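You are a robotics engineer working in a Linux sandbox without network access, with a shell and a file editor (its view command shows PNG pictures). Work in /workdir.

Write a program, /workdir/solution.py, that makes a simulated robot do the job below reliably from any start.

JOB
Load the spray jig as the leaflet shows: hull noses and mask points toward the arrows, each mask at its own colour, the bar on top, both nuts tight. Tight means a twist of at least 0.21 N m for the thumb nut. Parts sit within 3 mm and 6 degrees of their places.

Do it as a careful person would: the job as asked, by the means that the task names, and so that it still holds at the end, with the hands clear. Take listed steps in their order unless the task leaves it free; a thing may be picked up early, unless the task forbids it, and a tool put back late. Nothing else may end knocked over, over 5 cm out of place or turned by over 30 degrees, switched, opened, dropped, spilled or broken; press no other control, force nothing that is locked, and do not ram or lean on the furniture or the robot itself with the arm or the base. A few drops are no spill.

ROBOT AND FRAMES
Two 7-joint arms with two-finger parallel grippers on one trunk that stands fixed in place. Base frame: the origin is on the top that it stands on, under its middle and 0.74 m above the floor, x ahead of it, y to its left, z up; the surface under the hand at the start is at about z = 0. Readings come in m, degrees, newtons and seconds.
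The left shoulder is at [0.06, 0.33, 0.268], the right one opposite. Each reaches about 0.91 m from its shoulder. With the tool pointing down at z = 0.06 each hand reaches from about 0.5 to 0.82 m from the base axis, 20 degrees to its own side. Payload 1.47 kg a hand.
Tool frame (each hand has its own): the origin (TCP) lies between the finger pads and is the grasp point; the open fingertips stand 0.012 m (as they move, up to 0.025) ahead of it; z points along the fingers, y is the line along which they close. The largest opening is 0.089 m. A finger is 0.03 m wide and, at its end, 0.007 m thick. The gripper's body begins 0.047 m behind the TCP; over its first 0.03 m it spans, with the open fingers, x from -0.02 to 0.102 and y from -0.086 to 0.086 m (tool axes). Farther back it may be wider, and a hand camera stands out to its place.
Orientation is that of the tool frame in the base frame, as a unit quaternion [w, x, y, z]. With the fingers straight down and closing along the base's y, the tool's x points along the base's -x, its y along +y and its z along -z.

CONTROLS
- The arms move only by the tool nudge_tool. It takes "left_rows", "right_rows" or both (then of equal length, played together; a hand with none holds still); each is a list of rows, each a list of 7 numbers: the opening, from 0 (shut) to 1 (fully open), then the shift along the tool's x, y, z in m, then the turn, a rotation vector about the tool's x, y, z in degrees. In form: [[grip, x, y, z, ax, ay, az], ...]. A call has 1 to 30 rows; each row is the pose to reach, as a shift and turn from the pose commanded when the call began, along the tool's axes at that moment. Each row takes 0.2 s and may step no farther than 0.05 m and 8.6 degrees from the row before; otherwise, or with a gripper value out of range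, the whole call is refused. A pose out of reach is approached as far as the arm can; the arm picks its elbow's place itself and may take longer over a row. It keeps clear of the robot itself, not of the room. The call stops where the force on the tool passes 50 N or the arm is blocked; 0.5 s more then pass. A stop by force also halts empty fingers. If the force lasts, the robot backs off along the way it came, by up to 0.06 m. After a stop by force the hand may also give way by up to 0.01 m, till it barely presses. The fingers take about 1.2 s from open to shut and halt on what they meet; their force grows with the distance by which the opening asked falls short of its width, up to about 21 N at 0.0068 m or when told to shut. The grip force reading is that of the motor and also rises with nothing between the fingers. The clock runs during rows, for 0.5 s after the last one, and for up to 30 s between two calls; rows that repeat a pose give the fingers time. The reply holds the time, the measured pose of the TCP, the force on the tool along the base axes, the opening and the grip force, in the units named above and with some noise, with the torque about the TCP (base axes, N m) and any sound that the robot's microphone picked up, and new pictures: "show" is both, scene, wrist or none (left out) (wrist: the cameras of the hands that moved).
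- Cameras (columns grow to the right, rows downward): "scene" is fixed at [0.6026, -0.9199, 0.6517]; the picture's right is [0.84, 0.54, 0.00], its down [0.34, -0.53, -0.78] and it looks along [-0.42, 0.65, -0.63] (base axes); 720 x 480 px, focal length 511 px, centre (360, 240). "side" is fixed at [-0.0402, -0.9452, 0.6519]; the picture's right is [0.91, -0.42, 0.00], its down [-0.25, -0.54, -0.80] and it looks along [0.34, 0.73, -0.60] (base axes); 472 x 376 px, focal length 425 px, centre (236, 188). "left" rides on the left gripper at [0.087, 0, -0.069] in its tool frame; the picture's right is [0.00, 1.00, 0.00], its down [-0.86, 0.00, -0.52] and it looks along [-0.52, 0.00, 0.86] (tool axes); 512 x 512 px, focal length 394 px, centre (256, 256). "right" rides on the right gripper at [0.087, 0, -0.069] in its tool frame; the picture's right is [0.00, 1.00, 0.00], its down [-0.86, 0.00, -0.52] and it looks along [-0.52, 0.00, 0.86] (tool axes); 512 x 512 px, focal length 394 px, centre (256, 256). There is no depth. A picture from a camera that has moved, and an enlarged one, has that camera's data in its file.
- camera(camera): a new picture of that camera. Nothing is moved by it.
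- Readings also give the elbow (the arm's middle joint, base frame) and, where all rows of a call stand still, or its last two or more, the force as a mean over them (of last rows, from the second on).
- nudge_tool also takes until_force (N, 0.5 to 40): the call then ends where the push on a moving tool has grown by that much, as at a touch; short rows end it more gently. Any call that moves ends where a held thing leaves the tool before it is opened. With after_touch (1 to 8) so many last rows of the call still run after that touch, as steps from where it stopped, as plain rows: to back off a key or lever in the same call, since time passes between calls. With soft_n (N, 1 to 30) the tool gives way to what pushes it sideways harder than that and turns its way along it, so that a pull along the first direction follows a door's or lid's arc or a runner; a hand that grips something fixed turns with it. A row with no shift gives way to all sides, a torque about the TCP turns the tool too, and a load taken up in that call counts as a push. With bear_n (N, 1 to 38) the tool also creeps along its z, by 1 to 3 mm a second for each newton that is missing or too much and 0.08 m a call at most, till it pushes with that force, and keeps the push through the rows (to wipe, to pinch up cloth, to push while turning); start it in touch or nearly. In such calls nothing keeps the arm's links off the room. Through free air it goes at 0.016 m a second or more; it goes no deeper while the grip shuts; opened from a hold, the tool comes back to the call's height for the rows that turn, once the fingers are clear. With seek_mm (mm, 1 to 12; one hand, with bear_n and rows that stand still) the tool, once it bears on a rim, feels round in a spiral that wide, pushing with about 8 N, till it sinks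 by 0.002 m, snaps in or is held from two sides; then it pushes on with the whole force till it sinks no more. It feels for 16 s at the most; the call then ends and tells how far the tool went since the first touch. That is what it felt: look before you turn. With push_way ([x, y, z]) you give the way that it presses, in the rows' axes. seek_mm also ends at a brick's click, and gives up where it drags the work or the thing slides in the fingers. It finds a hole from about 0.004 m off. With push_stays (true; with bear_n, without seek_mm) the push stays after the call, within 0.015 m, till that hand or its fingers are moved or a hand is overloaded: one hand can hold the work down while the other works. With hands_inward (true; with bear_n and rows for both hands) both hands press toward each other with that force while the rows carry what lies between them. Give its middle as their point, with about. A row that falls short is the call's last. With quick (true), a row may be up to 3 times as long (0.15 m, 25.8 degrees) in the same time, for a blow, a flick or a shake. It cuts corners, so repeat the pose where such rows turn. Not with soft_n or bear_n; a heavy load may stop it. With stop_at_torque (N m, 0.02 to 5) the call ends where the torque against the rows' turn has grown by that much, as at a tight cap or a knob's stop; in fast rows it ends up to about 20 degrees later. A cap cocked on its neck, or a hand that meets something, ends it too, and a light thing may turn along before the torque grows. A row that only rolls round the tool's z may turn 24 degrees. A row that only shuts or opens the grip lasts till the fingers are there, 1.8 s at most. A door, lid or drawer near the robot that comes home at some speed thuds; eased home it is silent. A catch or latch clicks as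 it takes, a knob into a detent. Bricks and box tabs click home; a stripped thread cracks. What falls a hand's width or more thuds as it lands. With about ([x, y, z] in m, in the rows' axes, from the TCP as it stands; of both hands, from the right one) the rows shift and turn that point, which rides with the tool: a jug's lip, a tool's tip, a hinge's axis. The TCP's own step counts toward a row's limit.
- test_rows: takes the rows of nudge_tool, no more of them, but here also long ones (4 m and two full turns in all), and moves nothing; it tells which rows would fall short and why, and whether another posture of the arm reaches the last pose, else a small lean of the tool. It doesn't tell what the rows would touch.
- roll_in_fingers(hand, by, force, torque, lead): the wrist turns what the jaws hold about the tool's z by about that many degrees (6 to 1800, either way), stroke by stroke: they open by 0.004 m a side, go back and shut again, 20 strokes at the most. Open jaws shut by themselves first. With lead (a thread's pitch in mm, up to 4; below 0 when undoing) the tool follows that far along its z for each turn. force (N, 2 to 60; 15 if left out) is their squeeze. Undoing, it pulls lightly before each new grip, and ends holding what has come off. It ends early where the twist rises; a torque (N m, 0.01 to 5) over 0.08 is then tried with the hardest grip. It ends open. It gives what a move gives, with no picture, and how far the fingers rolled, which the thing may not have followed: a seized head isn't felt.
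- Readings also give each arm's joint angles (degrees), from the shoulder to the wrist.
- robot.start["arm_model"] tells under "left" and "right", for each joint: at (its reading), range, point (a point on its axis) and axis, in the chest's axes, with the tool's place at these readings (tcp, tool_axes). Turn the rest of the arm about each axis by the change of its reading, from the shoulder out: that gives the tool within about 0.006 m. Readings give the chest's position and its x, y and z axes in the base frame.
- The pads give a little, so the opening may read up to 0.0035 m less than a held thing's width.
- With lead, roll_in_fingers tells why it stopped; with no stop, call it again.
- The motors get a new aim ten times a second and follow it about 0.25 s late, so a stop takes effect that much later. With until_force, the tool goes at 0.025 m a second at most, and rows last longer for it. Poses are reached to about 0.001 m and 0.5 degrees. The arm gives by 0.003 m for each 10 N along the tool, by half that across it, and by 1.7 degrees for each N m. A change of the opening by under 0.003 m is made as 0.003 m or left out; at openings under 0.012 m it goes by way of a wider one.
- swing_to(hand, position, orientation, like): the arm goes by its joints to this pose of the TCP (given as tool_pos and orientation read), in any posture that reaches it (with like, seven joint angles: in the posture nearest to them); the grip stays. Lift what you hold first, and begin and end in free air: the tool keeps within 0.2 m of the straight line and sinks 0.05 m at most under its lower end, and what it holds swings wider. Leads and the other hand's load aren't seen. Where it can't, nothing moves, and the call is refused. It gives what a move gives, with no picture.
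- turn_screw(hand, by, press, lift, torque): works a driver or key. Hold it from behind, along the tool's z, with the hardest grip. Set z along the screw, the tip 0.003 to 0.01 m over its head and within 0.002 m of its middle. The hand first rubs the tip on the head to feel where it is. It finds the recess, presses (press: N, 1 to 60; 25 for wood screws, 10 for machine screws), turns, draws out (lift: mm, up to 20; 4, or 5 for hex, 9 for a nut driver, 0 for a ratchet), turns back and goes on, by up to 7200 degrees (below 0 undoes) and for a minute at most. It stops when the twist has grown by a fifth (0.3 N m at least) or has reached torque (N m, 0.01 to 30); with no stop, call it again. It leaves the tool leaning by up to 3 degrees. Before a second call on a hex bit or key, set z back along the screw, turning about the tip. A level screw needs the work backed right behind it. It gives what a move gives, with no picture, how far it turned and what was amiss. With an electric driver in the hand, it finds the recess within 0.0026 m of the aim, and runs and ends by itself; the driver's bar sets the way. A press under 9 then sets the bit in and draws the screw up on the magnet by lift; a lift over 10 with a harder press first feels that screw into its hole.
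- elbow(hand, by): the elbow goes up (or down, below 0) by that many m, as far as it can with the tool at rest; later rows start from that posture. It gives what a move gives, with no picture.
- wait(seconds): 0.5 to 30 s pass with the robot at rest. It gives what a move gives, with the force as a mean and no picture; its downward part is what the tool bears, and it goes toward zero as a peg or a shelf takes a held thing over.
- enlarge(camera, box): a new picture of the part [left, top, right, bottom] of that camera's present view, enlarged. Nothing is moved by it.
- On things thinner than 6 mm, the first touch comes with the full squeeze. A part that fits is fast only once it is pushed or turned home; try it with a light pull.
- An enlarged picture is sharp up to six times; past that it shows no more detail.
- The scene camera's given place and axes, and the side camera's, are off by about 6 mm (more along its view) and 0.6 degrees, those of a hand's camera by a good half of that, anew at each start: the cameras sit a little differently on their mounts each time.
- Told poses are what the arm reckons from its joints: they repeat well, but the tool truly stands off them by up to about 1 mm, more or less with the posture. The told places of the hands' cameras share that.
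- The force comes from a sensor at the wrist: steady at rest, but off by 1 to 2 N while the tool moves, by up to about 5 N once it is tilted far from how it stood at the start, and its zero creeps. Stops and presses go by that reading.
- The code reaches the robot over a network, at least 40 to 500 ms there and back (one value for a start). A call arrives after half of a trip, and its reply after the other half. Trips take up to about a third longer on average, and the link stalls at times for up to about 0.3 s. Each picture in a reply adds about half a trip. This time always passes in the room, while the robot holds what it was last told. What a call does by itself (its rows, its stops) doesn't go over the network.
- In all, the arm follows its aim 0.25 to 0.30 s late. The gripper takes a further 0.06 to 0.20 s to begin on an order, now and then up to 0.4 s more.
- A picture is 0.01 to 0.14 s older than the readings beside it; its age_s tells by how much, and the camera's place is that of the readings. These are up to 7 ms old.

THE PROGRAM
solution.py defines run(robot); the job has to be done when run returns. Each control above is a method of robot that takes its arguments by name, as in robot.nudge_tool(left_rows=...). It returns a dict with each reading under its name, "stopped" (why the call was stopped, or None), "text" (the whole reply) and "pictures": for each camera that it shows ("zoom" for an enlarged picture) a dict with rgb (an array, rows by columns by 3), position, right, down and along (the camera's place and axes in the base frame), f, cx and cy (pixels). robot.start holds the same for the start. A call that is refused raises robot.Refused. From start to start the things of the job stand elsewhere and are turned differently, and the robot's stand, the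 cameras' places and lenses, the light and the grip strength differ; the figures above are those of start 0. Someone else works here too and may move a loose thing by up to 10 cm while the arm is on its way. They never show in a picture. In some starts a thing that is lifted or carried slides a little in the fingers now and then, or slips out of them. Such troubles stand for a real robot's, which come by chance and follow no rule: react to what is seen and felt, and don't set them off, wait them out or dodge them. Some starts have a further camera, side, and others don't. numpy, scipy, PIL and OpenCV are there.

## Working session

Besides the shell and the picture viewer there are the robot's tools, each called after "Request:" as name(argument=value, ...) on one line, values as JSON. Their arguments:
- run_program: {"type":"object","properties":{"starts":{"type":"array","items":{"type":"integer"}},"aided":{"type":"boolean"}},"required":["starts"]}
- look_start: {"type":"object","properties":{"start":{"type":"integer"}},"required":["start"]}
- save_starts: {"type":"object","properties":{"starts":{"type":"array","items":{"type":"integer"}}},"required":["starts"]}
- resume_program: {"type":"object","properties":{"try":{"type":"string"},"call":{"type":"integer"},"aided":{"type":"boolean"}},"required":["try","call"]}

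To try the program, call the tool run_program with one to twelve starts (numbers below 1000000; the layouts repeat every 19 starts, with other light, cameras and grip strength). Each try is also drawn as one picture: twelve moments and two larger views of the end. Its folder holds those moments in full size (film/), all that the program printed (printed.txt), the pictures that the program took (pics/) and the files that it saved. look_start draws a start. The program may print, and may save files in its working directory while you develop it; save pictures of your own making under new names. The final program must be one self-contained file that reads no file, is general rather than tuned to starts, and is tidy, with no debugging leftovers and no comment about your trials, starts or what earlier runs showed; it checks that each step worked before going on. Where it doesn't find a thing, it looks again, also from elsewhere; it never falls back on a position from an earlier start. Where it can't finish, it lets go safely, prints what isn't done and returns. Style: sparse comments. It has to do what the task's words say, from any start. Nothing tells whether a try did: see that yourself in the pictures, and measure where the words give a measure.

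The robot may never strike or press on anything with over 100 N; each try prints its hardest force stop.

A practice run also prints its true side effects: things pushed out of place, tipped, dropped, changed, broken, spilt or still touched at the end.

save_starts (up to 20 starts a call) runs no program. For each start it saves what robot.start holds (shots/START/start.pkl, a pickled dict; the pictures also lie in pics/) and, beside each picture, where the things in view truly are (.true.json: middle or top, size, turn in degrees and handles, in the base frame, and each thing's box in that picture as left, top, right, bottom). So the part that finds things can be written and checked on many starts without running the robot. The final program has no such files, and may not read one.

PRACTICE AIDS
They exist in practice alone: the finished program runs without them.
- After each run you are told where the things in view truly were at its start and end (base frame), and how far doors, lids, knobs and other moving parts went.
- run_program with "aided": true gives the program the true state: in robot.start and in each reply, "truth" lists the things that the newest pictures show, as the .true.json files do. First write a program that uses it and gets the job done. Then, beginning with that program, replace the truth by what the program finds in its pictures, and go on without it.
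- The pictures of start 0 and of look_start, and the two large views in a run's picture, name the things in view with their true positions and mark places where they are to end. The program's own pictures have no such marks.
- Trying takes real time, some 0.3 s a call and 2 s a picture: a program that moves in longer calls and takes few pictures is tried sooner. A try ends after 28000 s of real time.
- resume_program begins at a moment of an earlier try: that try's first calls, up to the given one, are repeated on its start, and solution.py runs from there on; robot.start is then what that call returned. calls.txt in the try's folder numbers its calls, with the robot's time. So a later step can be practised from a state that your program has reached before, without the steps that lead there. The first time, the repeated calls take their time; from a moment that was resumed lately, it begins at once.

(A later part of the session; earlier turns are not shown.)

```bash
cd /workdir && ls && wc -l src/*.py && cat src/00_head.py src/10_arm.py
```

```text
base.py
caps.py
dev.py
devfit.py
explore_base.py
geo.py
kin.py
lay.py
lib.py
main.py
main_mech.py
mont.py
pics
runs
shots
solution.py
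src
start0
summ.py
t1.py
t10.py
t11.py
t12.py
t13.py
t14.py
t15.py
t16.py
t2.py
t3.py
t4.py
t5.py
t6.py
t7.py
t8.py
t9.py
t_kin.py
v
  104 src/00_head.py
  269 src/10_arm.py
  253 src/20_vision.py
  185 src/25_things.py
   50 src/28_room.py
  175 src/30_rig.py
  500 src/40_job.py
 1536 total
"""Loads the spray jig: three hulls, three masks, the clamp bar and two thumb nuts."""
from copy import copy
from dataclasses import dataclass
from itertools import chain

import cv2
import numpy as np
from scipy.optimize import least_squares
from scipy.spatial.transform import Rotation

MM = 0.001
DEG = np.pi / 180
HANDS = ("left", "right")


class Trouble(Exception):
    """A step did not work; the caller may try it again another way."""


class Halt(Trouble):
    """The robot stopped a move by itself."""


# ---------------------------------------------------------------- frames

def turn_about(axis, angle):
    c, s = np.cos(angle), np.sin(angle)
    i, j = (axis + 1) % 3, (axis + 2) % 3
    m = np.zeros(np.shape(angle) + (3, 3))
    m[..., axis, axis] = 1
    m[..., i, i], m[..., i, j], m[..., j, i], m[..., j, j] = c, -s, s, c
    return m


def ry(angle):
    return turn_about(1, angle)


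def rz(angle):
    return turn_about(2, angle)


def frame(place=(0, 0, 0), axes=None):
    m = np.eye(4)
    m[:3, 3] = place
    if axes is not None:
        m[:3, :3] = axes
    return m


def flat(x, y, yaw=0.0, z=0.0):
    return frame((x, y, z), rz(yaw))


def small(six):
    return frame(six[:3], Rotation.from_rotvec(six[3:]).as_matrix())


def six_of(m):
    return np.r_[m[:3, 3], Rotation.from_matrix(m[:3, :3]).as_rotvec()]


def inv(m):
    return frame(-m[:3, :3].T @ m[:3, 3], m[:3, :3].T)


def carry(m, points):
    return np.asarray(points) @ m[:3, :3].T + m[:3, 3]


def raised(m, dz):
    return frame((0, 0, dz)) @ m


def yaw_of(m):
    return np.arctan2(m[1, 0], m[0, 0])


def tilt_of(m):
    return np.arccos(min(1.0, m[2, 2]))


def wrap(angle):
    return (angle + np.pi) % (2 * np.pi) - np.pi


def unit(v):
    return v / np.maximum(np.linalg.norm(v, axis=-1, keepdims=True), 1e-12)


def apart(a, b):
    """Distance and angle between two frames."""
    d = six_of(inv(a) @ b)
    return np.linalg.norm(d[:3]), np.linalg.norm(d[3:])


def fingers_down(x, y, z, yaw):
    """Tool frame with its x, the camera's side, toward yaw."""
    return frame((x, y, z), rz(yaw) @ np.diag([1.0, -1.0, -1.0]))


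def other_hand(hand):
    return HANDS[hand == "left"]

# ---------------------------------------------------------------- the arms' shape and reach

FULL_OPENING = 0.0888
FINGERS = slice(8, None)

# Outline of the left arm in mm, link by link, as radius and polyline; the right arm mirrors it.
LINKS = (
    (50, ((0, 0, 0), (0, -95, 0), (0, -85, 100), (0, 0, 172))),
    (49, ((0, 0, 172), (0, -20, 232), (52, -20, 293))),
    (48, ((0, -20, 0), (0, 85, 0), (-70, 85, 40), (-77, 80, 115), (-77, 0, 130), (-77, 0, 170))),
    (39, ((0, 0, -170), (0, 65, -70), (0, 70, 0))),
    (43, ((0, 60, 0), (0, -15, 0), (-76, 0, 0), (-76, 0, 105))),
)


def beads(radius, line, spacing):
    line = np.array(line, float)
    out = [line[:1]]
    for a, b in zip(line, line[1:]):
        out.append(np.linspace(a, b, int(np.ceil(np.linalg.norm(b - a) / spacing)) + 1)[1:])
    out = np.vstack(out)
    return np.c_[out, np.full(len(out), radius)] * MM


def tip_reach(opening):
    """How far the fingertips stand ahead of the TCP."""
    return np.sqrt(0.055 ** 2 - max(0.0, opening / 2 - 0.009) ** 2) - 0.030


def hand_balls(opening):
    w, tip = opening / 2 / MM, tip_reach(opening) / MM
    parts = [beads(27, ((0, -26, -72), (0, 26, -72)), 30), beads(31, ((0, -20, -110), (0, 20, -110)), 40),
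             beads(20, ((-32, 0, -88),), 1), beads(19, ((85, 0, -72),), 1), beads(10, ((58, 0, -90),), 1)]
    for s in (-1, 1):
        parts.append(beads(9, ((0, s * (w + 12), tip - 44), (0, s * (46 + 0.73 * w), 1.95 * tip - 92)), 10))
        parts += [beads(7, ((x, s * (w + 5), tip - 7), (x, s * (w + 6), tip - 37)), 15) for x in (-9, 9)]
    return np.vstack(parts)


class Arm:
    """Kinematics of one arm, for many postures at a time."""

    def __init__(self, start, hand):
        model = start["arm_model"][hand]
        chest = frame(start["chest position"])
        moved, points, axes = np.eye(4), [], []
        for at, point, axis in zip(model["at"], np.array(model["point"]), np.array(model["axis"])):
            points.append(carry(chest @ moved, point))
            axes.append(moved[:3, :3] @ axis)
            back = Rotation.from_rotvec(-unit(axis) * at * DEG).as_matrix()
            moved = moved @ frame(point - back @ point, back)
        tcp = carry(chest @ moved, model["tcp"])
        self.sign = np.sign(np.sum(axes, axis=1))
        self.rest = np.round(moved[:3, :3] @ np.array(model["tool_axes"]).T)
        self.sense = self.sign[6] * self.rest[2, 2]
        self.shoulder = points[1]
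        self.upper, self.fore, self.hand = (
            v * (1, 0, 1) for v in (points[3] - points[1], points[5] - points[3], tcp - points[5]))
        self.low, self.high = np.array(model["range"]).T * DEG
        side = np.sign(self.shoulder[1])
        self.links = [beads(r, line, 45) * (1, side, 1, 1) for r, line in LINKS]
        self.column = beads(50, ((0, 0, 25), (0, 0, 230)), 35) + np.r_[self.shoulder[:2], 0, 0]

    def chain(self, q):
        """Origins and axes of the five links and of the tool."""
        t = np.atleast_2d(q) * self.sign
        m2 = rz(t[:, 0]) @ ry(t[:, 1])
        m3 = m2 @ rz(t[:, 2])
        m4 = m3 @ ry(t[:, 3])
        m5 = m4 @ rz(t[:, 4])
        m6 = m5 @ ry(t[:, 5])
        shoulder = np.broadcast_to(self.shoulder, (len(t), 3))
        elbow = shoulder + m3 @ self.upper
        wrist = elbow + m4 @ self.fore
        return ((shoulder, shoulder, elbow, wrist, wrist, wrist + m6 @ self.hand),
                (m2, m3, m4, m5, m6, m6 @ rz(t[:, 6]) @ self.rest))

    def tool(self, q):
        places, axes = self.chain(q)
        return frame(places[-1][0], axes[-1][0])

    def balls(self, q, hand):
        """Balls that cover each link and the hand."""
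        return [np.concatenate([p[:, None] + b[:, :3] @ m.transpose(0, 2, 1),
                                np.broadcast_to(b[:, 3:], (len(p), len(b), 1))], axis=2)
                for p, m, b in zip(*self.chain(q), self.links + [hand])]

    def jacobian(self, q):
        (s, _, e, w, _, p), (m2, m3, m4, m5, m6, tool) = self.chain(q)
        up = np.broadcast_to((0.0, 0.0, 1.0), s.shape)
        axes = np.stack([up, m2[..., 1], m3[..., 2], m4[..., 1], m5[..., 2], m6[..., 1], m6[..., 2]], 1)
        axes = axes * self.sign[:, None]
        levers = p[:, None] - np.stack([s, s, s, e, w, w, p], 1)
        return np.concatenate([np.cross(axes, levers), 0.3 * axes], 2).transpose(0, 2, 1), p, tool

    def follow(self, q, target, steps=8):
        """Postures reached by the least joint motion to a tool frame, and whether they got there."""
        q = np.array(np.atleast_2d(q))
        for left in [*range(steps, 0, -1), 1, 1]:
            j, p, tool = self.jacobian(q)
            spin = Rotation.from_matrix(target[:3, :3] @ tool.transpose(0, 2, 1)).as_rotvec()
            miss = np.c_[target[:3, 3] - p, 0.3 * spin]
            pull = np.linalg.solve(j @ j.transpose(0, 2, 1) + 1e-5 * np.eye(6), miss[..., None] / left)
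            q += np.clip((j.transpose(0, 2, 1) @ pull)[..., 0], -0.4, 0.4)
        return q, np.linalg.norm(miss, axis=1) < MM

    def upright(self, q, height):
        """The nearest postures that hold the fingers straight down, at height or above it."""
        q = np.array(np.atleast_2d(q))
        for _ in range(6):
            j, p, tool = self.jacobian(q)
            j, miss = j[:, 2:5], np.c_[np.maximum(0, height - p[:, 2]), -0.3 * tool[:, 1, 2], 0.3 * tool[:, 0, 2]]
            pull = np.linalg.solve(j @ j.transpose(0, 2, 1) + 1e-4 * np.eye(3), miss[..., None])
            q += np.clip((j.transpose(0, 2, 1) @ pull)[..., 0], -0.4, 0.4)
        return q

    def ease(self, q):
        """How far postures are from losing a direction of motion."""
        return np.linalg.svd(self.jacobian(q)[0], compute_uv=False)[:, -1]

    def play(self, q):
        return np.minimum(q - self.low, self.high - q).min(-1)

    def postures(self, target, step=5 * DEG):
        """All postures that reach a tool frame, sampled over the last joint."""
        t7 = np.arange(self.low[6], self.high[6], step)
        m6 = target[:3, :3] @ self.rest.T @ rz(-t7)
        span = target[:3, 3] - m6 @ self.hand - self.shoulder
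        u, v = np.linalg.norm(self.upper), np.linalg.norm(self.fore)
        cos = ((span ** 2).sum(1) - u * u - v * v) / (2 * u * v)
        t7, m6, span, cos = (a[np.abs(cos) < 1] for a in (t7, m6, span, cos))
        t4 = np.arccos(cos) + np.arctan2(*self.upper[::2]) - np.arctan2(*self.fore[::2])
        inner, span = unit(self.upper + ry(t4) @ self.fore), unit(span)
        y = np.broadcast_to((0.0, 1.0, 0.0), inner.shape)
        own = np.stack([inner, y, np.cross(inner, y)], 1)
        e1 = unit(np.cross((1e-4, 0, 1), span))
        e2 = np.cross(span, e1)
        fore = (own @ ry(t4))[..., 2]
        k0, k1, k2 = ((m6[..., 1] * e).sum(1) for e in (span, e1, e2))
        cos = -fore[:, 0] * k0 / (fore[:, 2] * np.hypot(k1, k2) + 1e-12)
        found = []
        for way in (-1, 1):
            swivel = (np.arctan2(-k1, k2) + way * np.arccos(np.clip(cos, -1, 1)))[:, None]
            across = np.cos(swivel) * e1 + np.sin(swivel) * e2
            m3 = np.stack([span, across, np.cross(span, across)], 2) @ own
            m = (m3 @ ry(t4)).transpose(0, 2, 1) @ m6
            t5, t6 = np.arctan2(-m[:, 0, 1], m[:, 1, 1]), np.arctan2(-m[:, 2, 0], m[:, 2, 2])
            for s in (-1, 1):
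                t = np.c_[np.arctan2(s * m3[:, 1, 2], s * m3[:, 0, 2]), s * np.arccos(np.clip(m3[:, 2, 2], -1, 1)),
                          np.arctan2(s * m3[:, 2, 1], -s * m3[:, 2, 0]), t4, t5, t6, t7]
                found.append(t[np.abs(cos) < 1] * self.sign)
        q = np.vstack(found)
        return q[self.play(q) > 0]


# ---------------------------------------------------------------- free space and paths

TRUNK = np.vstack([beads(45, ((-50, 0, 100), (-90, 0, 850)), 60), beads(55, ((0, 0, 15),), 1),
                   beads(30, ((-110, 0, 80), (45, 0, 80)), 30)])


def ball_gap(a, b):
    p, q = a[..., :3], np.swapaxes(b[..., :3], -1, -2)
    square = (p * p).sum(-1)[..., None] + (q * q).sum(-2)[..., None, :] - 2 * p @ q
    return (np.sqrt(np.maximum(square, 0)) - a[..., :, None, 3] - b[..., None, :, 3]).min((-1, -2))


def box_gap(balls, boxes):
    gap = np.full(len(balls), np.inf)
    for place, half in boxes:
        out = np.abs(carry(inv(place), balls[..., :3])) - half
        d = np.linalg.norm(np.maximum(out, 0), axis=-1) + np.minimum(out.max(-1), 0)
        gap = np.minimum(gap, (d - balls[..., 3]).min(1))
    return gap


class Space:
    """What one arm must keep clear of: tall boxes in the room, the rest of the robot, and itself."""

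    def __init__(self, arm, boxes, others, hand):
        self.arm, self.boxes, self.others, self.hand = arm, boxes, others, hand

    def slack(self, q, floor=-1.0):
        """Clearance left over; the hand and its load also stay above floor."""
        q = np.atleast_2d(q)
        if len(q) > 128 or not len(q):
            return np.concatenate([[]] + [self.slack(q[i:i + 128], floor) for i in range(0, len(q), 128)])
        root, upper, elbow, fore, wrist, hand = self.arm.balls(q, self.hand)
        links = np.concatenate([root, upper, elbow, fore, wrist], 1)
        outer = np.concatenate([fore, wrist, hand], 1)
        return np.min([
            box_gap(links, self.boxes) - 0.012, box_gap(hand, self.boxes) - 0.006,
            (links[..., 2] - links[..., 3]).min(1) - 0.1, (hand[..., 2] - hand[..., 3]).min(1) - floor,
            ball_gap(links, self.others) - 0.015, ball_gap(hand, self.others) - 0.008,
            ball_gap(outer, self.arm.column) - 0.004, ball_gap(elbow, self.arm.column),
            ball_gap(outer, root), ball_gap(hand, np.concatenate([upper, elbow], 1)),
            ball_gap(hand[:, 5:], fore) + 0.005, 0.5 * (self.arm.play(q) - 3 * DEG)], axis=0)

    def strain(self, q):
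        """How undesirable postures are; infinite where they collide."""
        slack = self.slack(q)
        cost = 120 * np.maximum(0, 0.035 - slack) + 40 * np.maximum(0, 0.09 - self.arm.ease(q))
        cost += 0.25 * (q[:, [0, 2, 4]] ** 2).sum(1) + 3 * np.maximum(0, 25 * DEG - self.arm.play(q))
        return np.where(slack > 0, cost, np.inf)

    def trace(self, q, frames):
        """Where postures end up after the tool has gone through frames, and their worst strain on the way."""
        q, worst = np.array(np.atleast_2d(q)), np.zeros(len(np.atleast_2d(q)))
        for target in frames:
            alive = np.flatnonzero(worst < np.inf)
            if not len(alive):
                break
            q[alive], there = self.arm.follow(q[alive], target, 1)
            worst[alive] = np.where(there, np.maximum(worst[alive], self.strain(q[alive])), np.inf)
        return q, worst

    def stands(self, frames):
        """Postures at the first frame from which the tool can go through the rest, where they end, their strain."""
        q = self.arm.postures(frames[0], 10 * DEG)
        ends, worst = self.trace(q, frames)
        return q[worst < np.inf], ends[worst < np.inf], worst[worst < np.inf]

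    def route(self, start, goal, floor, rng, lean=np.pi, tries=300, direct=True):
        """A chain of postures from start to goal whose straight joint moves are free, or None."""
        need = min(0.006, self.slack([start, goal], floor).min() - 0.002)
        top = max(self.arm.tool(q)[2, 3] for q in (start, goal))

        def free(a, b):
            q = np.linspace(a, b, int(np.abs(b - a).max() / (2.5 * DEG)) + 2)
            return ((self.arm.chain(q)[1][-1][:, 2, 2] <= -np.cos(lean)).all()
                    and all((self.slack(part, floor) > need).all() for part in (q[::5], q)))

        def shortened(path):
            i = 0
            while direct and i < len(path) - 2:
                j = next(j for j in range(len(path) - 1, i, -1) if j == i + 1 or free(path[i], path[j]))
                path, i = path[:i + 1] + path[j:], i + 1
            return path

        if direct and free(start, goal):
            return [start, goal]
        for lift in (0.01, 0.08, 0.2) if direct else ():
            inner = self.arm.upright(np.linspace(start, goal, 9)[1:-1], top + lift)
            path = [start, *inner, goal]
            if self.slack(inner, floor).min() > need and all(free(a, b) for a, b in zip(path, path[1:])):
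                return shortened(path)
        trees = [[(start, None)], [(goal, None)]]
        for n in range(tries):
            aim = start + rng.uniform() * (goal - start) + rng.normal(size=7) * rng.uniform(0.1, 0.9)
            aim = np.clip(aim, self.arm.low, self.arm.high)
            grown = []
            for tree in trees[::1 - 2 * (n % 2)]:
                near = min(tree, key=lambda node: np.linalg.norm(node[0] - aim))
                if not grown:
                    aim = near[0] + (aim - near[0]) * min(1, 0.7 / (np.linalg.norm(aim - near[0]) + 1e-9))
                    aim = self.arm.upright(aim, top)[0] if lean < np.pi else aim
                if not free(near[0], aim):
                    break
                tree.append((aim, near))
                grown.append(tree)
            if len(grown) == 2:
                halves = [[], []]
                for half, tree in zip(halves, trees):
                    node = tree[-1]
                    while node:
                        half.append(node[0])
                        node = node[1]
                return shortened(halves[0][::-1] + halves[1][1:])
        return None
```

```bash
cd /workdir && cat src/20_vision.py
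```

```text
# ---------------------------------------------------------------- pictures

MOUNT = frame((0.0866, 0, -0.0692), ry(-31.1 * DEG) @ rz(90 * DEG))
ANY = (-9, 9)

# Ranges of log red/green, log blue/green and log brightness, each relative to the table top.
COLOURS = {
    "sand": ((0.01, 0.145), (-0.30, -0.075), (-1.1, 9)),
    "gold": ((-0.02, 0.38), (-9, -0.28), ANY),
    "red": ((0.42, 9), ANY, ANY),
    "green": ((-9, -0.15), ANY, ANY),
    "brown": ((0.14, 0.42), (-0.42, 0.05), ANY),
    "white": ((-0.1, 0.06), (-0.12, 0.2), (-0.55, 9)),
    "steel": ((-0.16, -0.027), (-0.03, 0.3), (-0.7, 9)),
    "paper": ((-0.06, 0.03), (0.028, 0.16), (-0.55, 9)),
    "dark": (ANY, ANY, (-9, -0.8)),
}


def blurred(image, sigma):
    return cv2.GaussianBlur(image, (0, 0), sigma)


def sample(image, pixels):
    at = (pixels.reshape(len(pixels), -1, 2) - 0.5).astype(np.float32)
    return cv2.remap(image, at[..., 0], at[..., 1], cv2.INTER_LINEAR).reshape(pixels.shape[:-1] + image.shape[2:])


class Eye:
    """A hand's camera: how far it truly sits off its told place, and its colour cast."""

    def __init__(self):
        self.error = np.eye(4)
        self.cast = None


class View:
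    """One picture; shown marks the pixels that nothing is known to cover."""

    def __init__(self, eye, picture, tcp, opening):
        axes = Rotation.from_matrix(np.array([picture["right"], picture["down"], picture["along"]]).T).as_matrix()
        self.eye, self.tool = eye, frame(tcp, axes @ MOUNT[:3, :3].T)
        self.told = self.tool @ MOUNT
        self.rgb = picture["rgb"].astype(np.float32)
        self.f, self.centre = picture["f"], np.array([picture["cx"], picture["cy"]])
        log = np.log(self.rgb + 6)
        self.tones = np.dstack([log[..., 0] - log[..., 1], log[..., 2] - log[..., 1], log.mean(2)])
        self.tones[..., 2] -= np.percentile(self.tones[..., 2], 72)
        self.shown = np.pad(np.ones(np.subtract(log.shape[:2], 6), np.float32), 3)
        self.hide_fingers(opening)
        if eye.cast is None:
            self.learn_cast()

    @property
    def camera(self):
        return self.told @ self.eye.error

    def pixels(self, points):
        local = carry(inv(self.camera), points)
        return np.clip(local[..., :2] / np.maximum(local[..., 2:], MM) * self.f + self.centre, -3e4, 3e4)

    def scale(self, point):
        """Pixels to the metre at a point."""
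        return self.f / max(0.05, carry(inv(self.camera), point)[2])

    def without(self, outlines):
        """This view with what lies within the outlines left out."""
        view = copy(self)
        view.shown = self.shown.copy()
        for points in outlines:
            corners = cv2.convexHull(self.pixels(points).astype(np.int32))
            cv2.fillConvexPoly(view.shown, corners, 0)
            cv2.polylines(view.shown, [corners], True, 0, 6)
        return view

    def hide_fingers(self, opening):
        near = np.zeros(self.shown.shape, np.uint8)
        for *at, radius in hand_balls(opening)[FINGERS]:
            at = carry(self.tool, at)
            cv2.circle(near, self.pixels(at).astype(int).tolist(), int((radius + 0.009) * self.scale(at)), 1, -1)
        red, blue, light = blurred(self.tones, 1.5).transpose(2, 0, 1)
        dark = near & (light < -0.75) & (np.abs(red) < 0.17) & (blue > -0.27)
        dark = cv2.morphologyEx(dark, cv2.MORPH_OPEN, np.ones((5, 5), np.uint8))
        _, labels = cv2.connectedComponents(dark)
        fingers = np.isin(labels, np.r_[labels[-1], labels[:, 0], labels[:, -1]]) & (dark > 0)
        self.shown[cv2.dilate(fingers.astype(np.uint8), np.ones((9, 9), np.uint8)) > 0] = 0

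    def learn_cast(self):
        """Takes the camera's colour cast from the table top below it."""
        y = self.camera[1, 3]
        pixels = self.pixels(floor_grid(np.linspace(0.15, 0.5, 40), np.linspace(y - 0.14, y + 0.14, 40), 0.0))
        tones = sample(blurred(self.tones, 1.5), pixels)[sample(self.shown, pixels) > 0.9][::3, :2]
        alike = np.linalg.norm(tones[:, None] - tones, axis=2) < 0.025
        self.eye.cast = np.median(tones[alike[alike.sum(1).argmax()]], axis=0)

    def likeness(self, colour, sigma):
        """For each pixel, from -1 where it is not of that colour to 1 where it is."""
        if colour == "rough":
            grain = np.abs(blurred(self.tones[..., 2], 0.5) - blurred(self.tones[..., 2], 2.5))
            return np.clip(blurred(grain, sigma) / 0.05, 0, 1)
        tones = blurred(self.tones, sigma) - np.r_[self.eye.cast, 0]
        low, high = np.array(COLOURS[colour]).T
        inside = np.minimum(tones - low, high - tones) / (0.02, 0.025, 0.15)
        return np.clip(inside.min(2), -1, 1).astype(np.float32)


def floor_grid(xs, ys, z):
    return np.stack([*np.meshgrid(xs, ys, indexing="ij"), np.full((len(xs), len(ys)), z)], -1)


def mosaic(views, images, points):
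    """Values at points, mostly from the view that looks straightest at them, and how well they are seen."""
    total, weights, seen = 0, 1e-20, 0
    for view, image in zip(views, images):
        pixels = view.pixels(points)
        shown = sample(view.shown, pixels)
        weight = shown * (1 + (((pixels - view.centre) / view.f) ** 2).sum(-1)) ** -16
        total, weights, seen = total + weight * sample(image, pixels), weights + weight, np.maximum(seen, shown)
    return (total / weights).astype(np.float32), seen


def table_edge(views, axis, run, band):
    """The first dark seam across the table along run, or the end of what is in sight."""
    points = floor_grid(run, band, 0.0) if axis == 0 else floor_grid(band, run, 0.0).swapaxes(0, 1)
    light, seen = mosaic(views, [view.tones[..., 2] for view in views], points)
    depth = np.minimum(light[:-12], light[12:]) - light[6:-6]
    seen = (seen[:-12] > 0.9) & (seen[12:] > 0.9)
    for at, dips, usable in zip(run[6:], depth, seen):
        if usable.sum() > 6 and np.mean(dips[usable] > 0.12) > 0.5:
            return at
    return run[6:-6][seen.sum(1) > 6][-1]


def search(views, kind, low, high, z=0.0, count=1, turns=None):
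    """The best places for a thing between the corners low and high, with scores up to 1."""
    cell = kind.cell
    radius = max(np.hypot(*points[:, :2].T).max() for _, _, points in kind.spots)
    pad = int(radius / cell) + 2
    xs, ys = (np.arange(a - pad * cell, b + pad * cell, cell) for a, b in zip(low, high))
    middle = np.r_[xs.mean(), ys.mean(), z]
    images, maps, probes = {}, {}, []
    for colour, weight, points in kind.spots:
        if colour not in images:
            images[colour] = [v.likeness(colour, max(0.8, 0.5 * cell * v.scale(middle))) for v in views]
        for x, y, height in points:
            if (colour, height) not in maps:
                maps[colour, height] = np.multiply(*mosaic(views, images[colour], floor_grid(xs, ys, z + height)))
            probes.append((maps[colour, height], complex(x, y) / cell, weight / len(points)))
    first, last = turns or (0, kind.period)
    best = np.full((len(xs) - 2 * pad, len(ys) - 2 * pad), -1, np.float32)
    yaws = np.zeros_like(best)
    for yaw in np.arange(first, last, 1.5 * cell / radius):
        score = np.zeros_like(best)
        for image, at, weight in probes:
            at *= np.exp(1j * yaw)
            i, j = pad + round(at.real), pad + round(at.imag)
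            cv2.scaleAdd(image[i:i + score.shape[0], j:j + score.shape[1]], weight, score, score)
        yaws[score > best] = yaw
        best = np.maximum(best, score)
    found = []
    for _ in range(count):
        i, j = np.unravel_index(blurred(best, 0.7).argmax(), best.shape)
        found.append((float(best[i, j]), flat(xs[i + pad], ys[j + pad], yaws[i, j], z)))
        cv2.circle(best, (int(j), int(i)), int(kind.spacing / cell), -1, -1)
    return found


@dataclass
class Fit:
    """A measured pose, the share of its edges that were seen there, and its covariance in its own axes."""
    pose: np.ndarray
    support: float
    spread: np.ndarray

    @property
    def doubt(self):
        return np.sqrt(self.spread[0, 0] + self.spread[1, 1])


def edges_seen(view, edges, pose, reach):
    """Looks across each edge for the step in colour; gives the edge's points, normals and pixels."""
    profile, along, outward, tint = edges
    world, each = carry(pose, profile), np.arange(len(profile))
    pixels = view.pixels(world)
    tangent, away = (view.pixels(world[:, 0] + 1e-4 * v @ pose[:3, :3].T) - pixels[:, 0] for v in (along, outward))
    tangent = unit(tangent)
    normal = tangent[:, ::-1] * (1, -1)
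    normal *= np.sign((away * normal).sum(1, keepdims=True))
    outermost = (pixels * normal[:, None]).sum(2).argmax(1)
    points, pixels = profile[each, outermost], pixels[each, outermost]
    steps = np.arange(-reach - 1.5, reach + 1.6, 0.5)
    lines = pixels[:, None] + steps[:, None] * normal[:, None]
    colours = np.mean([sample(view.rgb, lines + k * tangent[:, None]) for k in (-1.5, 0, 1.5)], axis=0)
    change, steps = colours[:, :-4] - colours[:, 4:], steps[2:-2]
    sharpness = np.where(tint.any(1, keepdims=True), (change * unit(tint)[:, None]).sum(2),
                         np.linalg.norm(change, axis=2))
    peak = (sharpness * np.exp(-0.5 * (steps / reach) ** 2))[:, 1:-1].argmax(1) + 1
    a, b, c = (sharpness[each, peak + k] for k in (-1, 0, 1))
    offset = steps[peak] + 0.5 * np.clip(0.5 * (a - c) / np.minimum(a - 2 * b + c, -1e-6), -1, 1)
    found = pixels + offset[:, None] * normal
    shown = np.minimum(sample(view.shown, pixels), sample(view.shown, found)) > 0.9
    clear = shown & (b > 6)
    return points[clear], normal[clear], found[clear], shown.sum()


def leeway(across, up, tilt, yaw):
    """How far a guess may be off, from mm and degrees."""
    return np.array([across * MM, across * MM, up * MM, tilt * DEG, tilt * DEG, yaw * DEG])


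def fit(view, edges, guess, freedom, reach=0.004):
    """Fits a thing's edges to a picture."""
    pose, prior, scale = guess, np.diag(freedom ** -2), view.scale(guess[:3, 3])
    support, information = 0.0, prior
    for width in np.geomspace(max(3.0, reach * scale), 2.0, 6):
        points, normal, found, shown = edges_seen(view, edges, pose, width)
        if len(points) < 12:
            return Fit(guess, 0.0, np.linalg.inv(prior))
        for _ in range(5):
            placed = inv(view.camera) @ pose
            local = carry(placed, points)
            ray, zoom = local[:, :2] / local[:, 2:], view.f / local[:, 2]
            miss = ((ray * view.f + view.centre - found) * normal).sum(1)
            slope = np.c_[normal, -(normal * ray).sum(1)] * zoom[:, None] @ placed[:3, :3]
            slope = np.c_[slope, np.cross(points, slope)]
            noise = np.hypot(0.4, 0.15 * MM * zoom)
            weight = 1 / (1 + (miss / np.maximum(noise, width / 4)) ** 2) ** 2 / (2 * noise) ** 2
            information = slope.T @ (slope * weight[:, None]) + prior
            pull = slope.T @ (miss * weight) + prior @ six_of(inv(guess) @ pose)
            pose = pose @ small(-np.linalg.solve(information, pull))
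        support = np.sum(np.abs(miss) < 1.5 * noise + 0.3) / shown
    return Fit(pose, support, np.linalg.inv(information))


def calibrate(views, kind, places):
    """Finds the camera's true mount from views of one thing from several sides; gives the thing's pose."""
    eye, x = views[0].eye, np.r_[np.zeros(6), places[0][:2, 3], yaw_of(places[0])]
    for reach in (0.007, 0.003):
        fits = [(view, fit(view, kind.edges, place, leeway(4, 4, 1, 2), reach)) for view, place in zip(views, places)]
        seen = [(view.told, inv(view.camera) @ f.pose,
                 np.linalg.cholesky(np.linalg.inv(f.spread + np.diag(leeway(0.4, 0.4, 0.15, 0.15) ** 2))).T)
                for view, f in fits if f.support > 0.45]
        if len(seen) < 3:
            raise Trouble(f"the {kind.name} wasn't seen well enough")

        def misses(x):
            return np.concatenate([weight @ six_of(inv(told @ small(x[:6]) @ local) @ flat(*x[6:]))
                                   for told, local, weight in seen] + [x[:6] / leeway(4, 4, 0.4, 0.4)])

        x = least_squares(misses, x, loss="soft_l1", f_scale=2, x_scale=MM).x
        eye.error, places = small(x[:6]), [flat(*x[6:])] * len(views)
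    return places[0]
```

```bash
cd /workdir && cat src/25_things.py src/28_room.py src/30_rig.py
```

```text
# ---------------------------------------------------------------- the things, in mm

def edge(a, b, count, tint=(0, 0, 0), profile=((0, 0),), margin=0.1):
    """Samples of an edge with the thing on its left; profile lists (out, up) steps that may form the skyline."""
    a, b = np.array(a, float), np.array(b, float)
    along = unit(b - a)
    outward = unit(np.array([along[1], -along[0], 0]))
    points = a + np.linspace(margin, 1 - margin, count)[:, None] * (b - a)
    points = np.stack([points + outward * out + (0, 0, up) for out, up in (profile * 3)[:3]], 1)
    return [(points * MM, *(np.tile(v, (count, 1)) for v in (along, outward, tint)))]


def outline(corners, z, counts, *args, **keys):
    sides = zip(corners, corners[1:] + corners[:1], counts)
    return [e for a, b, count in sides if count for e in edge((*a, z), (*b, z), count, *args, **keys)]


def rim(x, radius, z, count, *args):
    corners = (circle(radius / np.cos(np.pi / count), count, 0)[:, :2] / MM + (x, 0)).tolist()
    return outline(corners, z, [1] * count, *args, margin=0.5)


def joined(edges):
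    return [np.concatenate(column) for column in zip(*edges)]


def oblong(x0, x1, y0, y1):
    return [(x0, y0), (x1, y0), (x1, y1), (x0, y1)]


def grid(xs, ys, *zs):
    return np.array([(x, y, z) for x in xs for y in ys for z in zs], float) * MM


def circle(radius, count, z):
    angles = np.arange(count) * 2 * np.pi / count
    return np.c_[radius * np.cos(angles), radius * np.sin(angles), np.full(count, z)] * MM


def border(x0, x1, half, z, nx, ny):
    return np.vstack([grid(np.linspace(x0, x1, nx + 2)[1:-1], (-half, half), z),
                      grid((x0, x1), np.linspace(-half, half, ny + 2)[1:-1], z)])


@dataclass
class Kind:
    """How a thing looks: colours at spots, for finding it, and edges, for measuring it."""
    name: str
    spots: list
    edges: list
    corners: np.ndarray
    spacing: float
    cell: float = 2 * MM
    period: float = 2 * np.pi


NESTS = (-90, 0, 90)
STUD = 148
BRIGHT, DARK, GOLD, RED = (1, 1, 1), (-1, -1, -1), (1, 1, -2.2), (1, -1, -0.3)


def jig_edges():
    edges = outline(oblong(-72.5, 82.7, -163.7, 163.7), 14.2, (16, 32, 16, 32), (-1, 0, 1.1),
                    ((0, 0), (1, -1.5), (1, -14)), 0.04)
    for y in NESTS:
        for s in (-1, 1):
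            for corners in (((59, 8.9), (69.3, 8.9), (69.3, 22), (59, 22)), ((69.3, 22), (82, 0), (82, 22))):
                corners = [(cx, y + s * cy) for cx, cy in corners][::s]
                edges += outline(corners, 14.2, [3] * len(corners), DARK, margin=0.25)
            for x in (25, -36):
                corners = oblong(x - 5, x + 5, y + s * 28, y + s * 30)[::s]
                edges += outline(corners, 21.7, (0, 1, 3, 1) if s > 0 else (3, 1, 0, 1), BRIGHT, margin=0.3)
        edges += outline(oblong(50.5, 53, y - 14, y + 14), 24.7, (1, 4, 1, 0), BRIGHT, margin=0.3)
        edges += outline(oblong(-61, -58.5, y - 22, y + 22), 22.6, (1, 0, 1, 6), BRIGHT, margin=0.3)
    return joined(edges)


def hull_edges():
    side = dict(profile=((0, 0), (0, -13.5)))
    return joined(rim(0, 10.6, 21.3, 32, DARK) + edge((-50, -24.8, 19.5), (35, -24.8, 19.5), 16, **side)
                  + edge((35, 24.8, 19.5), (-50, 24.8, 19.5), 16, **side) + edge((48, -15, 13.5), (48, 15, 13.5), 6))


def mask_edges():
    side = ((0, 0), (0, -11))
    return joined(outline(oblong(-58, 38, -28.6, 28.6), 11, (0, 12, 0, 12), GOLD)
                  + edge((-48, -28.6, 11), (30, -28.6, 11), 14, GOLD, side)
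                  + edge((30, 28.6, 11), (-48, 28.6, 11), 14, GOLD, side)
                  + outline([(38, -28.6), (58, -3), (58, 3), (38, 28.6)], 11, (5, 0, 5, 0))
                  + rim(0, 9, 29, 20, (-1, -1, 2.2), ((0, 0), (0, -18))))


def on_card(ys, ups):
    return grid((0,), ys, *ups) @ ry(LEAN).T


LEAN = 36 * DEG
LEAFLET = Kind(
    "leaflet",
    [("paper", 0.25, on_card(np.linspace(-190, 190, 9), (14,))),
     ("paper", 0.25, on_card((-200, 200), (30, 90, 150, 210))),
     ("paper", -0.25, on_card(np.linspace(-190, 190, 9), (-8,))),
     ("paper", -0.25, on_card((-220, 220), (30, 90, 150, 210)))],
    joined(outline([(0, 210), (0, -210)], 3, (30, 0)) + edge((0, -210, 3), (190, -210, 265), 20)
           + edge((190, -210, 265), (190, 210, 265), 30) + edge((190, 210, 265), (0, 210, 3), 20)),
    np.vstack([on_card((-210, 210), (0, 327)), grid((190,), (-210, 210), 0)]), 0.2, 4 * MM)
JAR = Kind("jar", [("dark", 0.5, circle(18, 8, 72)), ("dark", -0.5, circle(36, 12, 72))],
           [], grid((-28, 28), (-28, 28), 0, 72), 0.05, 3 * MM, 0.01)
JIG = Kind(
    "jig",
    [("steel", 0.35, border(-64, 52, 156, 14, 4, 10)), ("steel", -0.35, border(-84, 94, 175, 7, 5, 10)),
     ("steel", -0.15, grid((66,), [y + d for y in NESTS for d in (-15, 0, 15)], 14)),
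     ("steel", 0.15, grid((-48,), [y + d for y in NESTS for d in (-15, 0, 15)], 14))],
    jig_edges(), grid((-74, 84), (-165, 165), 0, 25), 0.2, 4 * MM)
HULL = Kind(
    "hull",
    [("dark", 0.25, circle(6, 6, 21)), ("sand", 0.35, grid((-46, -32, -18, 18, 30, 41), (-18, 0, 18), 20)),
     ("sand", -0.3, border(-63, 56, 33, 10, 6, 3)),
     ("rough", 0.15, grid((-48, -44, -40), (-12, -6, 0, 6, 12), 20)),
     ("rough", -0.15, grid((32, 36, 40), (-12, -6, 0, 6, 12), 20))],
    hull_edges(), grid((-56, 48), (-25, 25), 0, 22), 0.045)
MASKS = {colour: Kind(
    f"{colour} mask",
    [("gold", 0.3, border(-53, 33, 23, 11, 5, 4)), ("gold", -0.25, border(-66, 45, 37, 6, 5, 4)),
     (colour, 0.2, grid((44,), (-10, 0, 10), 11)), (colour, 0.25, circle(5, 6, 29))],
    mask_edges(), grid((-58, 58), (-29, 29), 0, 12), 0.05) for colour in ("green", "brown", "white")}
BAR = Kind(
    "bar",
    [("red", 0.4, grid(np.linspace(-130, 130, 8), (-6, 6), 12)), ("red", 0.1, grid((-159, 159), (-6, 6), 12)),
     ("red", -0.4, grid(np.linspace(-150, 150, 8), (-21, 21), 6)), ("red", -0.1, grid((-173, 173), (-6, 6), 6))],
    joined(outline(oblong(-165, 165, -12, 12), 12, (50, 5, 50, 5), RED, ((0, 0), (0, -12)), 0.1)
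           + rim(STUD, 4.9, 12, 16, (-1, 0, 0)) + rim(-STUD, 4.9, 12, 16, (-1, 0, 0))),
    grid((-165, 165), (-12, 12), 0, 12), 0.1, 3 * MM, np.pi)
NUT = Kind(
    "nut", [("gold", 0.5, circle(10, 8, 15)), ("gold", -0.5, circle(24, 12, 7))],
    joined(rim(0, 14.7, 15, 40, (1, 0.3, -1.5), ((0, 0), (0, -15))) + rim(0, 4.25, 15, 16, (-1, -1, 0))),
    grid((-15, 15), (-15, 15), 0, 15), 0.028, 1.5 * MM, 0.01)


@dataclass
class Handling:
    """How a part is held and put in place."""
    grips: list
    width: float
    opening: float
    release: float
    depth: float
    trials: tuple
    peek: float = 0.0


def grip_at(x, z, yaw, pitch=0):
    return frame((x * MM, 0, z * MM), ry(pitch * DEG)) @ fingers_down(0, 0, 0, yaw * DEG)


# Grips are tool frames in the part's frame, each with a cost; trials are the aims tried in turn, in mm.
AROUND = ((0, 0), (0, 0), (1.2, 0), (-1.2, 0), (0, 1.2), (0, -1.2))
BY_SIDES = Handling(
    [(cost + abs(pitch) / 5, grip_at(x, 31.8 + abs(pitch) / 6, yaw, pitch)) for pitch in (0, -18, 18)
     for x, cost in ((-14, 0), (4, 0.5), (20, 1.5), (-32, 1.5)) for yaw in (0, 180)],
    0.0497, 0.066, 0.056, 0.011, AROUND)
BY_KNOB = Handling([(0.5 * (yaw % 90 > 0), grip_at(0, 39.3, yaw)) for yaw in range(0, 360, 45)],
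                   0.018, 0.042, 0.03, 0.011, AROUND)
BY_MIDDLE = Handling([(0, grip_at(0, 26.5, yaw)) for yaw in (0, 180)], 0.024, 0.044, 0.036, 0.027,
                     tuple((x, 0) for x in (0, 0, 3, -3, 6, -6)), 0.1)
BY_RIM = Handling([(0, grip_at(0, 27.1, yaw)) for yaw in range(0, 360, 60)], 0.0297, 0.05, 0.044, 0.008, AROUND)


class Part:
    """A thing to load: its pose if known, the tool's frame in it while held, its pose in the jig once in place."""

    def __init__(self, kind, handling):
        self.kind, self.handling = kind, handling
        self.pose = self.grip = self.seat = None

    def outline(self):
        return carry(self.pose, self.kind.corners)

    def balls(self, grip):
        """Balls that cover it, in the tool's frame."""
        low, high = self.kind.corners.min(0), self.kind.corners.max(0)
        xs, ys = (np.linspace(a + 0.009, b - 0.009, int((b - a) / 0.03) + 2) for a, b in zip(low[:2], high[:2]))
        centres = carry(inv(grip), floor_grid(xs, ys, 0.011).reshape(-1, 3))
        return np.c_[centres, np.full(len(centres), 0.013)]

# ---------------------------------------------------------------- the room

def box(place, corners):
    low, high = corners.min(0), corners.max(0)
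    return place @ frame((low + high) / 2), (high - low) / 2


class Room:
    """The table's edges and the tall things on it. Until it is surveyed, all but its near part is barred."""

    def __init__(self):
        self.back, self.left, self.right = 0.64, 0.485, -0.6
        self.leaflet = None
        self.jars = []

    def survey(self, views):
        score, place = search(views, LEAFLET, (0.3, -0.4), (0.7, 0.4), turns=(-0.5, 0.5))[0]
        if score < 0.5:
            raise Trouble("the leaflet isn't in sight")
        view = max(views, key=lambda v: v.shown.mean() - abs(v.camera[1, 3] - place[1, 3]))
        self.leaflet = fit(view, LEAFLET.edges, place, leeway(6, 0.1, 0.01, 2), 0.012).pose
        views = [view.without(self.screen()) for view in views]
        run, along = np.arange(0.3, 0.95, 2 * MM), np.arange(0.1, 0.6, 0.005)
        self.left, self.right = table_edge(views, 1, run + 0.1, along), table_edge(views, 1, -run - 0.1, along)
        self.back = table_edge(views, 0, run + 0.28, np.arange(-0.8, self.left - 0.02, 0.005))
        self.jars = [place for score, place in search(views, JAR, *self.bounds(0.15), count=5) if score > 0.5]

    def screen(self):
        return [carry(self.leaflet, LEAFLET.corners)]

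    def open_at(self, point):
        """Whether a loose thing could lie there."""
        low, high = self.bounds()
        x, y, _ = carry(inv(self.leaflet), point)
        return np.all(low < point[:2]) and np.all(point[:2] < high) and not (0 < x < 0.19 and abs(y) < 0.21)

    def bounds(self, near=-0.04):
        return np.array([near, self.right]), np.array([self.back, self.left])

    def tall(self):
        far = np.array([2, 2, 2.0])
        boxes = [(flat(self.back + 2, 0), far), (flat(0, self.left + 2), far),
                 (flat(0, self.right - 2.15), far * (1, 1, 0.14))]
        if self.leaflet is None:
            return boxes + [(flat(2.42, 0), far * (1, 1, 0.135))]
        card = self.leaflet @ frame(axes=ry(LEAN))
        return boxes + [box(card, grid((-8, 8), (-216, 216), 0, 332)),
                        box(self.leaflet, grid((100, 190), (-150, 150), 0, 130)),
                        *(box(jar, JAR.corners) for jar in self.jars)]

# ---------------------------------------------------------------- moving the robot

PARK = np.radians([0, -25, 0, 75, 0, 100, 0])
CLEAR, FLOOR = 0.098, 0.088
LEVEL = 20 * DEG
TRAVEL = np.array([1, 1, 1, 1, 1, 1, 0.4])


def between(a, b, step, turn=8 * DEG, first=False):
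    """Frames along the straight way from a to b."""
    d = six_of(inv(a) @ b)
    n = int(max(1, np.ceil(np.linalg.norm(d[:3]) / step), np.ceil(np.linalg.norm(d[3:]) / turn)))
    return [a @ small(d * i / n) for i in range(0 if first else 1, n + 1)]


class Rig:
    """The robot, with moves that are planned clear of the room."""

    def __init__(self, robot, room):
        self.robot, self.room, self.state = robot, room, robot.start
        self.arms = {hand: Arm(robot.start, hand) for hand in HANDS}
        self.aim = {hand: self.tool(hand) for hand in HANDS}
        self.grip = dict.fromkeys(HANDS, 1.0)
        self.rng = np.random.default_rng(0)

    def call(self, name, **args):
        try:
            reply = getattr(self.robot, name)(**args)
        except self.robot.Refused as refusal:
            raise Trouble(f"{name} was refused: {refusal}") from None
        if "left_tool_pos" in reply:
            self.state = reply
        return reply

    def tool(self, hand):
        w, x, y, z = self.state[f"{hand}_orientation"]
        return frame(self.state[f"{hand}_tool_pos"], Rotation.from_quat([x, y, z, w]).as_matrix())

    def joints(self, hand):
        return np.radians(self.state[f"{hand}_joint angles"])

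    def width(self, hand):
        return self.state[f"{hand}_width"]

    def picture(self, hand):
        reply = self.call("nudge_tool", **{f"{hand}_rows": [[self.grip[hand], 0, 0, 0, 0, 0, 0]]}, show="wrist")
        return reply["pictures"][hand]

    def space(self, hand, shape=None, boxes=(), other_parked=False):
        other = other_hand(hand)
        arm = self.arms[other]
        balls = arm.balls(PARK if other_parked else self.joints(other), hand_balls(FULL_OPENING))
        others = np.vstack([TRUNK, arm.column, np.concatenate(balls, 1)[0]])
        shape = hand_balls(self.width(hand)) if shape is None else shape
        return Space(self.arms[hand], self.room.tall() + list(boxes), others, shape)

    def play(self, hand, frames, **guard):
        """Goes through frames in one call; tells why it was stopped, if it was."""
        steps = [six_of(inv(self.aim[hand]) @ f) for f in frames]
        rows = [[self.grip[hand], *map(float, d[:3]), *map(float, d[3:] / DEG)] for d in steps]
        stopped = self.call("nudge_tool", **{f"{hand}_rows": rows}, **guard)["stopped"]
        # The commanded pose isn't told, so it is tracked and drawn toward the measured one.
        miss = six_of(inv(frames[-1]) @ self.tool(hand))
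        share = 1.0 if stopped or "soft_n" in guard or np.linalg.norm(miss[:3]) > 3 * MM else 0.4
        self.aim[hand] = frames[-1] @ small(share * miss)
        return stopped

    def glide(self, hand, *targets, step=0.03, hold=1):
        """Moves through free air along straight lines."""
        frames = [self.aim[hand]]
        for target in targets:
            frames += between(frames[-1], target, step)
        frames = frames[1:] + [targets[-1]] * hold
        for part in np.array_split(np.array(frames), int(np.ceil(len(frames) / 20))):
            stopped = self.play(hand, part)
            distance, angle = apart(self.tool(hand), part[-1])
            if stopped or distance > 8 * MM or angle > 4 * DEG:
                raise Trouble(stopped or f"the {hand} hand fell short")

    def settle(self, hand, target, distance=0.6 * MM, angle=0.4 * DEG):
        for _ in range(5):
            self.glide(hand, target)
            if np.all(np.less(apart(self.tool(hand), target), (distance, angle))):
                return

    def feel(self, hand, target, force, step=0.005, **guard):
        """Creeps toward target till the tool meets something; tells how far short it stopped."""
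        frames = between(self.aim[hand], target, max(step, apart(self.aim[hand], target)[0] / 28))
        self.play(hand, frames, until_force=force, **guard)
        return self.tool(hand)[2, 3] - target[2, 3]

    def jaws(self, hand, opening):
        self.grip[hand] = float(np.clip(opening / FULL_OPENING, 0, 1))
        if abs(self.width(hand) - opening) > MM:
            self.call("nudge_tool", **{f"{hand}_rows": [[self.grip[hand], 0, 0, 0, 0, 0, 0]]})
        return self.width(hand)

    def roll(self, hand, degrees, pitch, twist):
        reply = self.call("roll_in_fingers", hand=hand, by=degrees, lead=pitch, torque=twist, force=30)
        self.aim[hand], self.grip[hand] = self.tool(hand), self.width(hand) / FULL_OPENING
        return reply

    def turn_back(self, hand, target):
        """Rolls the open hand to a frame on its own axis, the way that unwinds the wrist."""
        angle = yaw_of(inv(self.aim[hand]) @ target)
        wrist = self.joints(hand)[6]
        angle = min((angle, angle - np.sign(angle) * 2 * np.pi), key=lambda a: abs(wrist + a * self.arms[hand].sense))
        self.glide(hand, self.aim[hand] @ flat(0, 0, angle / 2), target)

    def swing(self, hand, q):
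        target = self.arms[hand].tool(q)
        x, y, z, w = map(float, Rotation.from_matrix(target[:3, :3]).as_quat())
        reply = self.call("swing_to", hand=hand, position=target[:3, 3].tolist(), orientation=[w, x, y, z],
                          like=np.degrees(q).tolist())
        self.aim[hand] = self.tool(hand)
        if reply["stopped"]:
            raise Halt(reply["stopped"])

    def rise(self, hand):
        """Draws the hand straight up till it is above everything low."""
        balls = hand_balls(self.width(hand))
        lack = CLEAR + 0.006 - (carry(self.tool(hand), balls[:, :3])[:, 2] - balls[:, 3]).min()
        if lack > 0.004:
            self.glide(hand, raised(self.tool(hand), lack), hold=0)

    def travel(self, hand, goal, load=None):
        """Takes the hand to a posture; a load, given as balls, is kept level."""
        if load is None:
            self.rise(hand)
        shape = hand_balls(self.width(hand)) if load is None else np.vstack([hand_balls(self.width(hand)), load])
        reason = f"no free way for the {hand} arm"
        for attempt in range(4):
            if np.abs(goal - self.joints(hand)).max() < 3 * DEG:
                return
            path = self.space(hand, shape).route(self.joints(hand), goal, FLOOR, self.rng,
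                                                 np.pi if load is None else LEVEL, direct=attempt == 0)
            if path is None:
                continue
            try:
                for a, b in zip(path, path[1:]):
                    for q in self.stages(hand, a, b):
                        self.swing(hand, q)
                        if np.abs(q - self.joints(hand)).max() > 25 * DEG:
                            raise Trouble(f"the {hand} arm took another posture")
                return
            except Halt:
                raise
            except Trouble as trouble:
                reason = str(trouble)
        raise Trouble(reason)

    def stages(self, hand, a, b):
        """Splits a straight joint move into swings that keep the tool near a straight line."""
        way = self.arms[hand].chain(np.linspace(a, b, 9))[0][-1]
        bulge = np.linalg.norm(way - np.linspace(way[0], way[-1], 9), axis=1).max()
        if np.abs(b - a).max() < 100 * DEG and bulge < 0.12 and way[:, 2].min() > way[[0, -1], 2].min() - 0.03:
            return [b]
        return self.stages(hand, a, (a + b) / 2) + self.stages(hand, (a + b) / 2, b)

    def park(self, hand):
        if apart(self.tool(hand), self.arms[hand].tool(PARK))[0] > 0.01:
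            self.travel(hand, PARK)

    def effort(self, hand, q):
        return 0.3 * np.abs(q - self.joints(hand)) @ TRAVEL

    def reach(self, hand, targets):
        """Takes the empty hand to whichever of the tool frames is easiest."""
        q = np.vstack([self.arms[hand].postures(target, 15 * DEG) for target in targets])
        cost = self.space(hand).strain(q) + self.effort(hand, q)
        if not np.isfinite(cost).any():
            raise Trouble(f"the {hand} hand can't get there")
        self.travel(hand, q[cost.argmin()])
```

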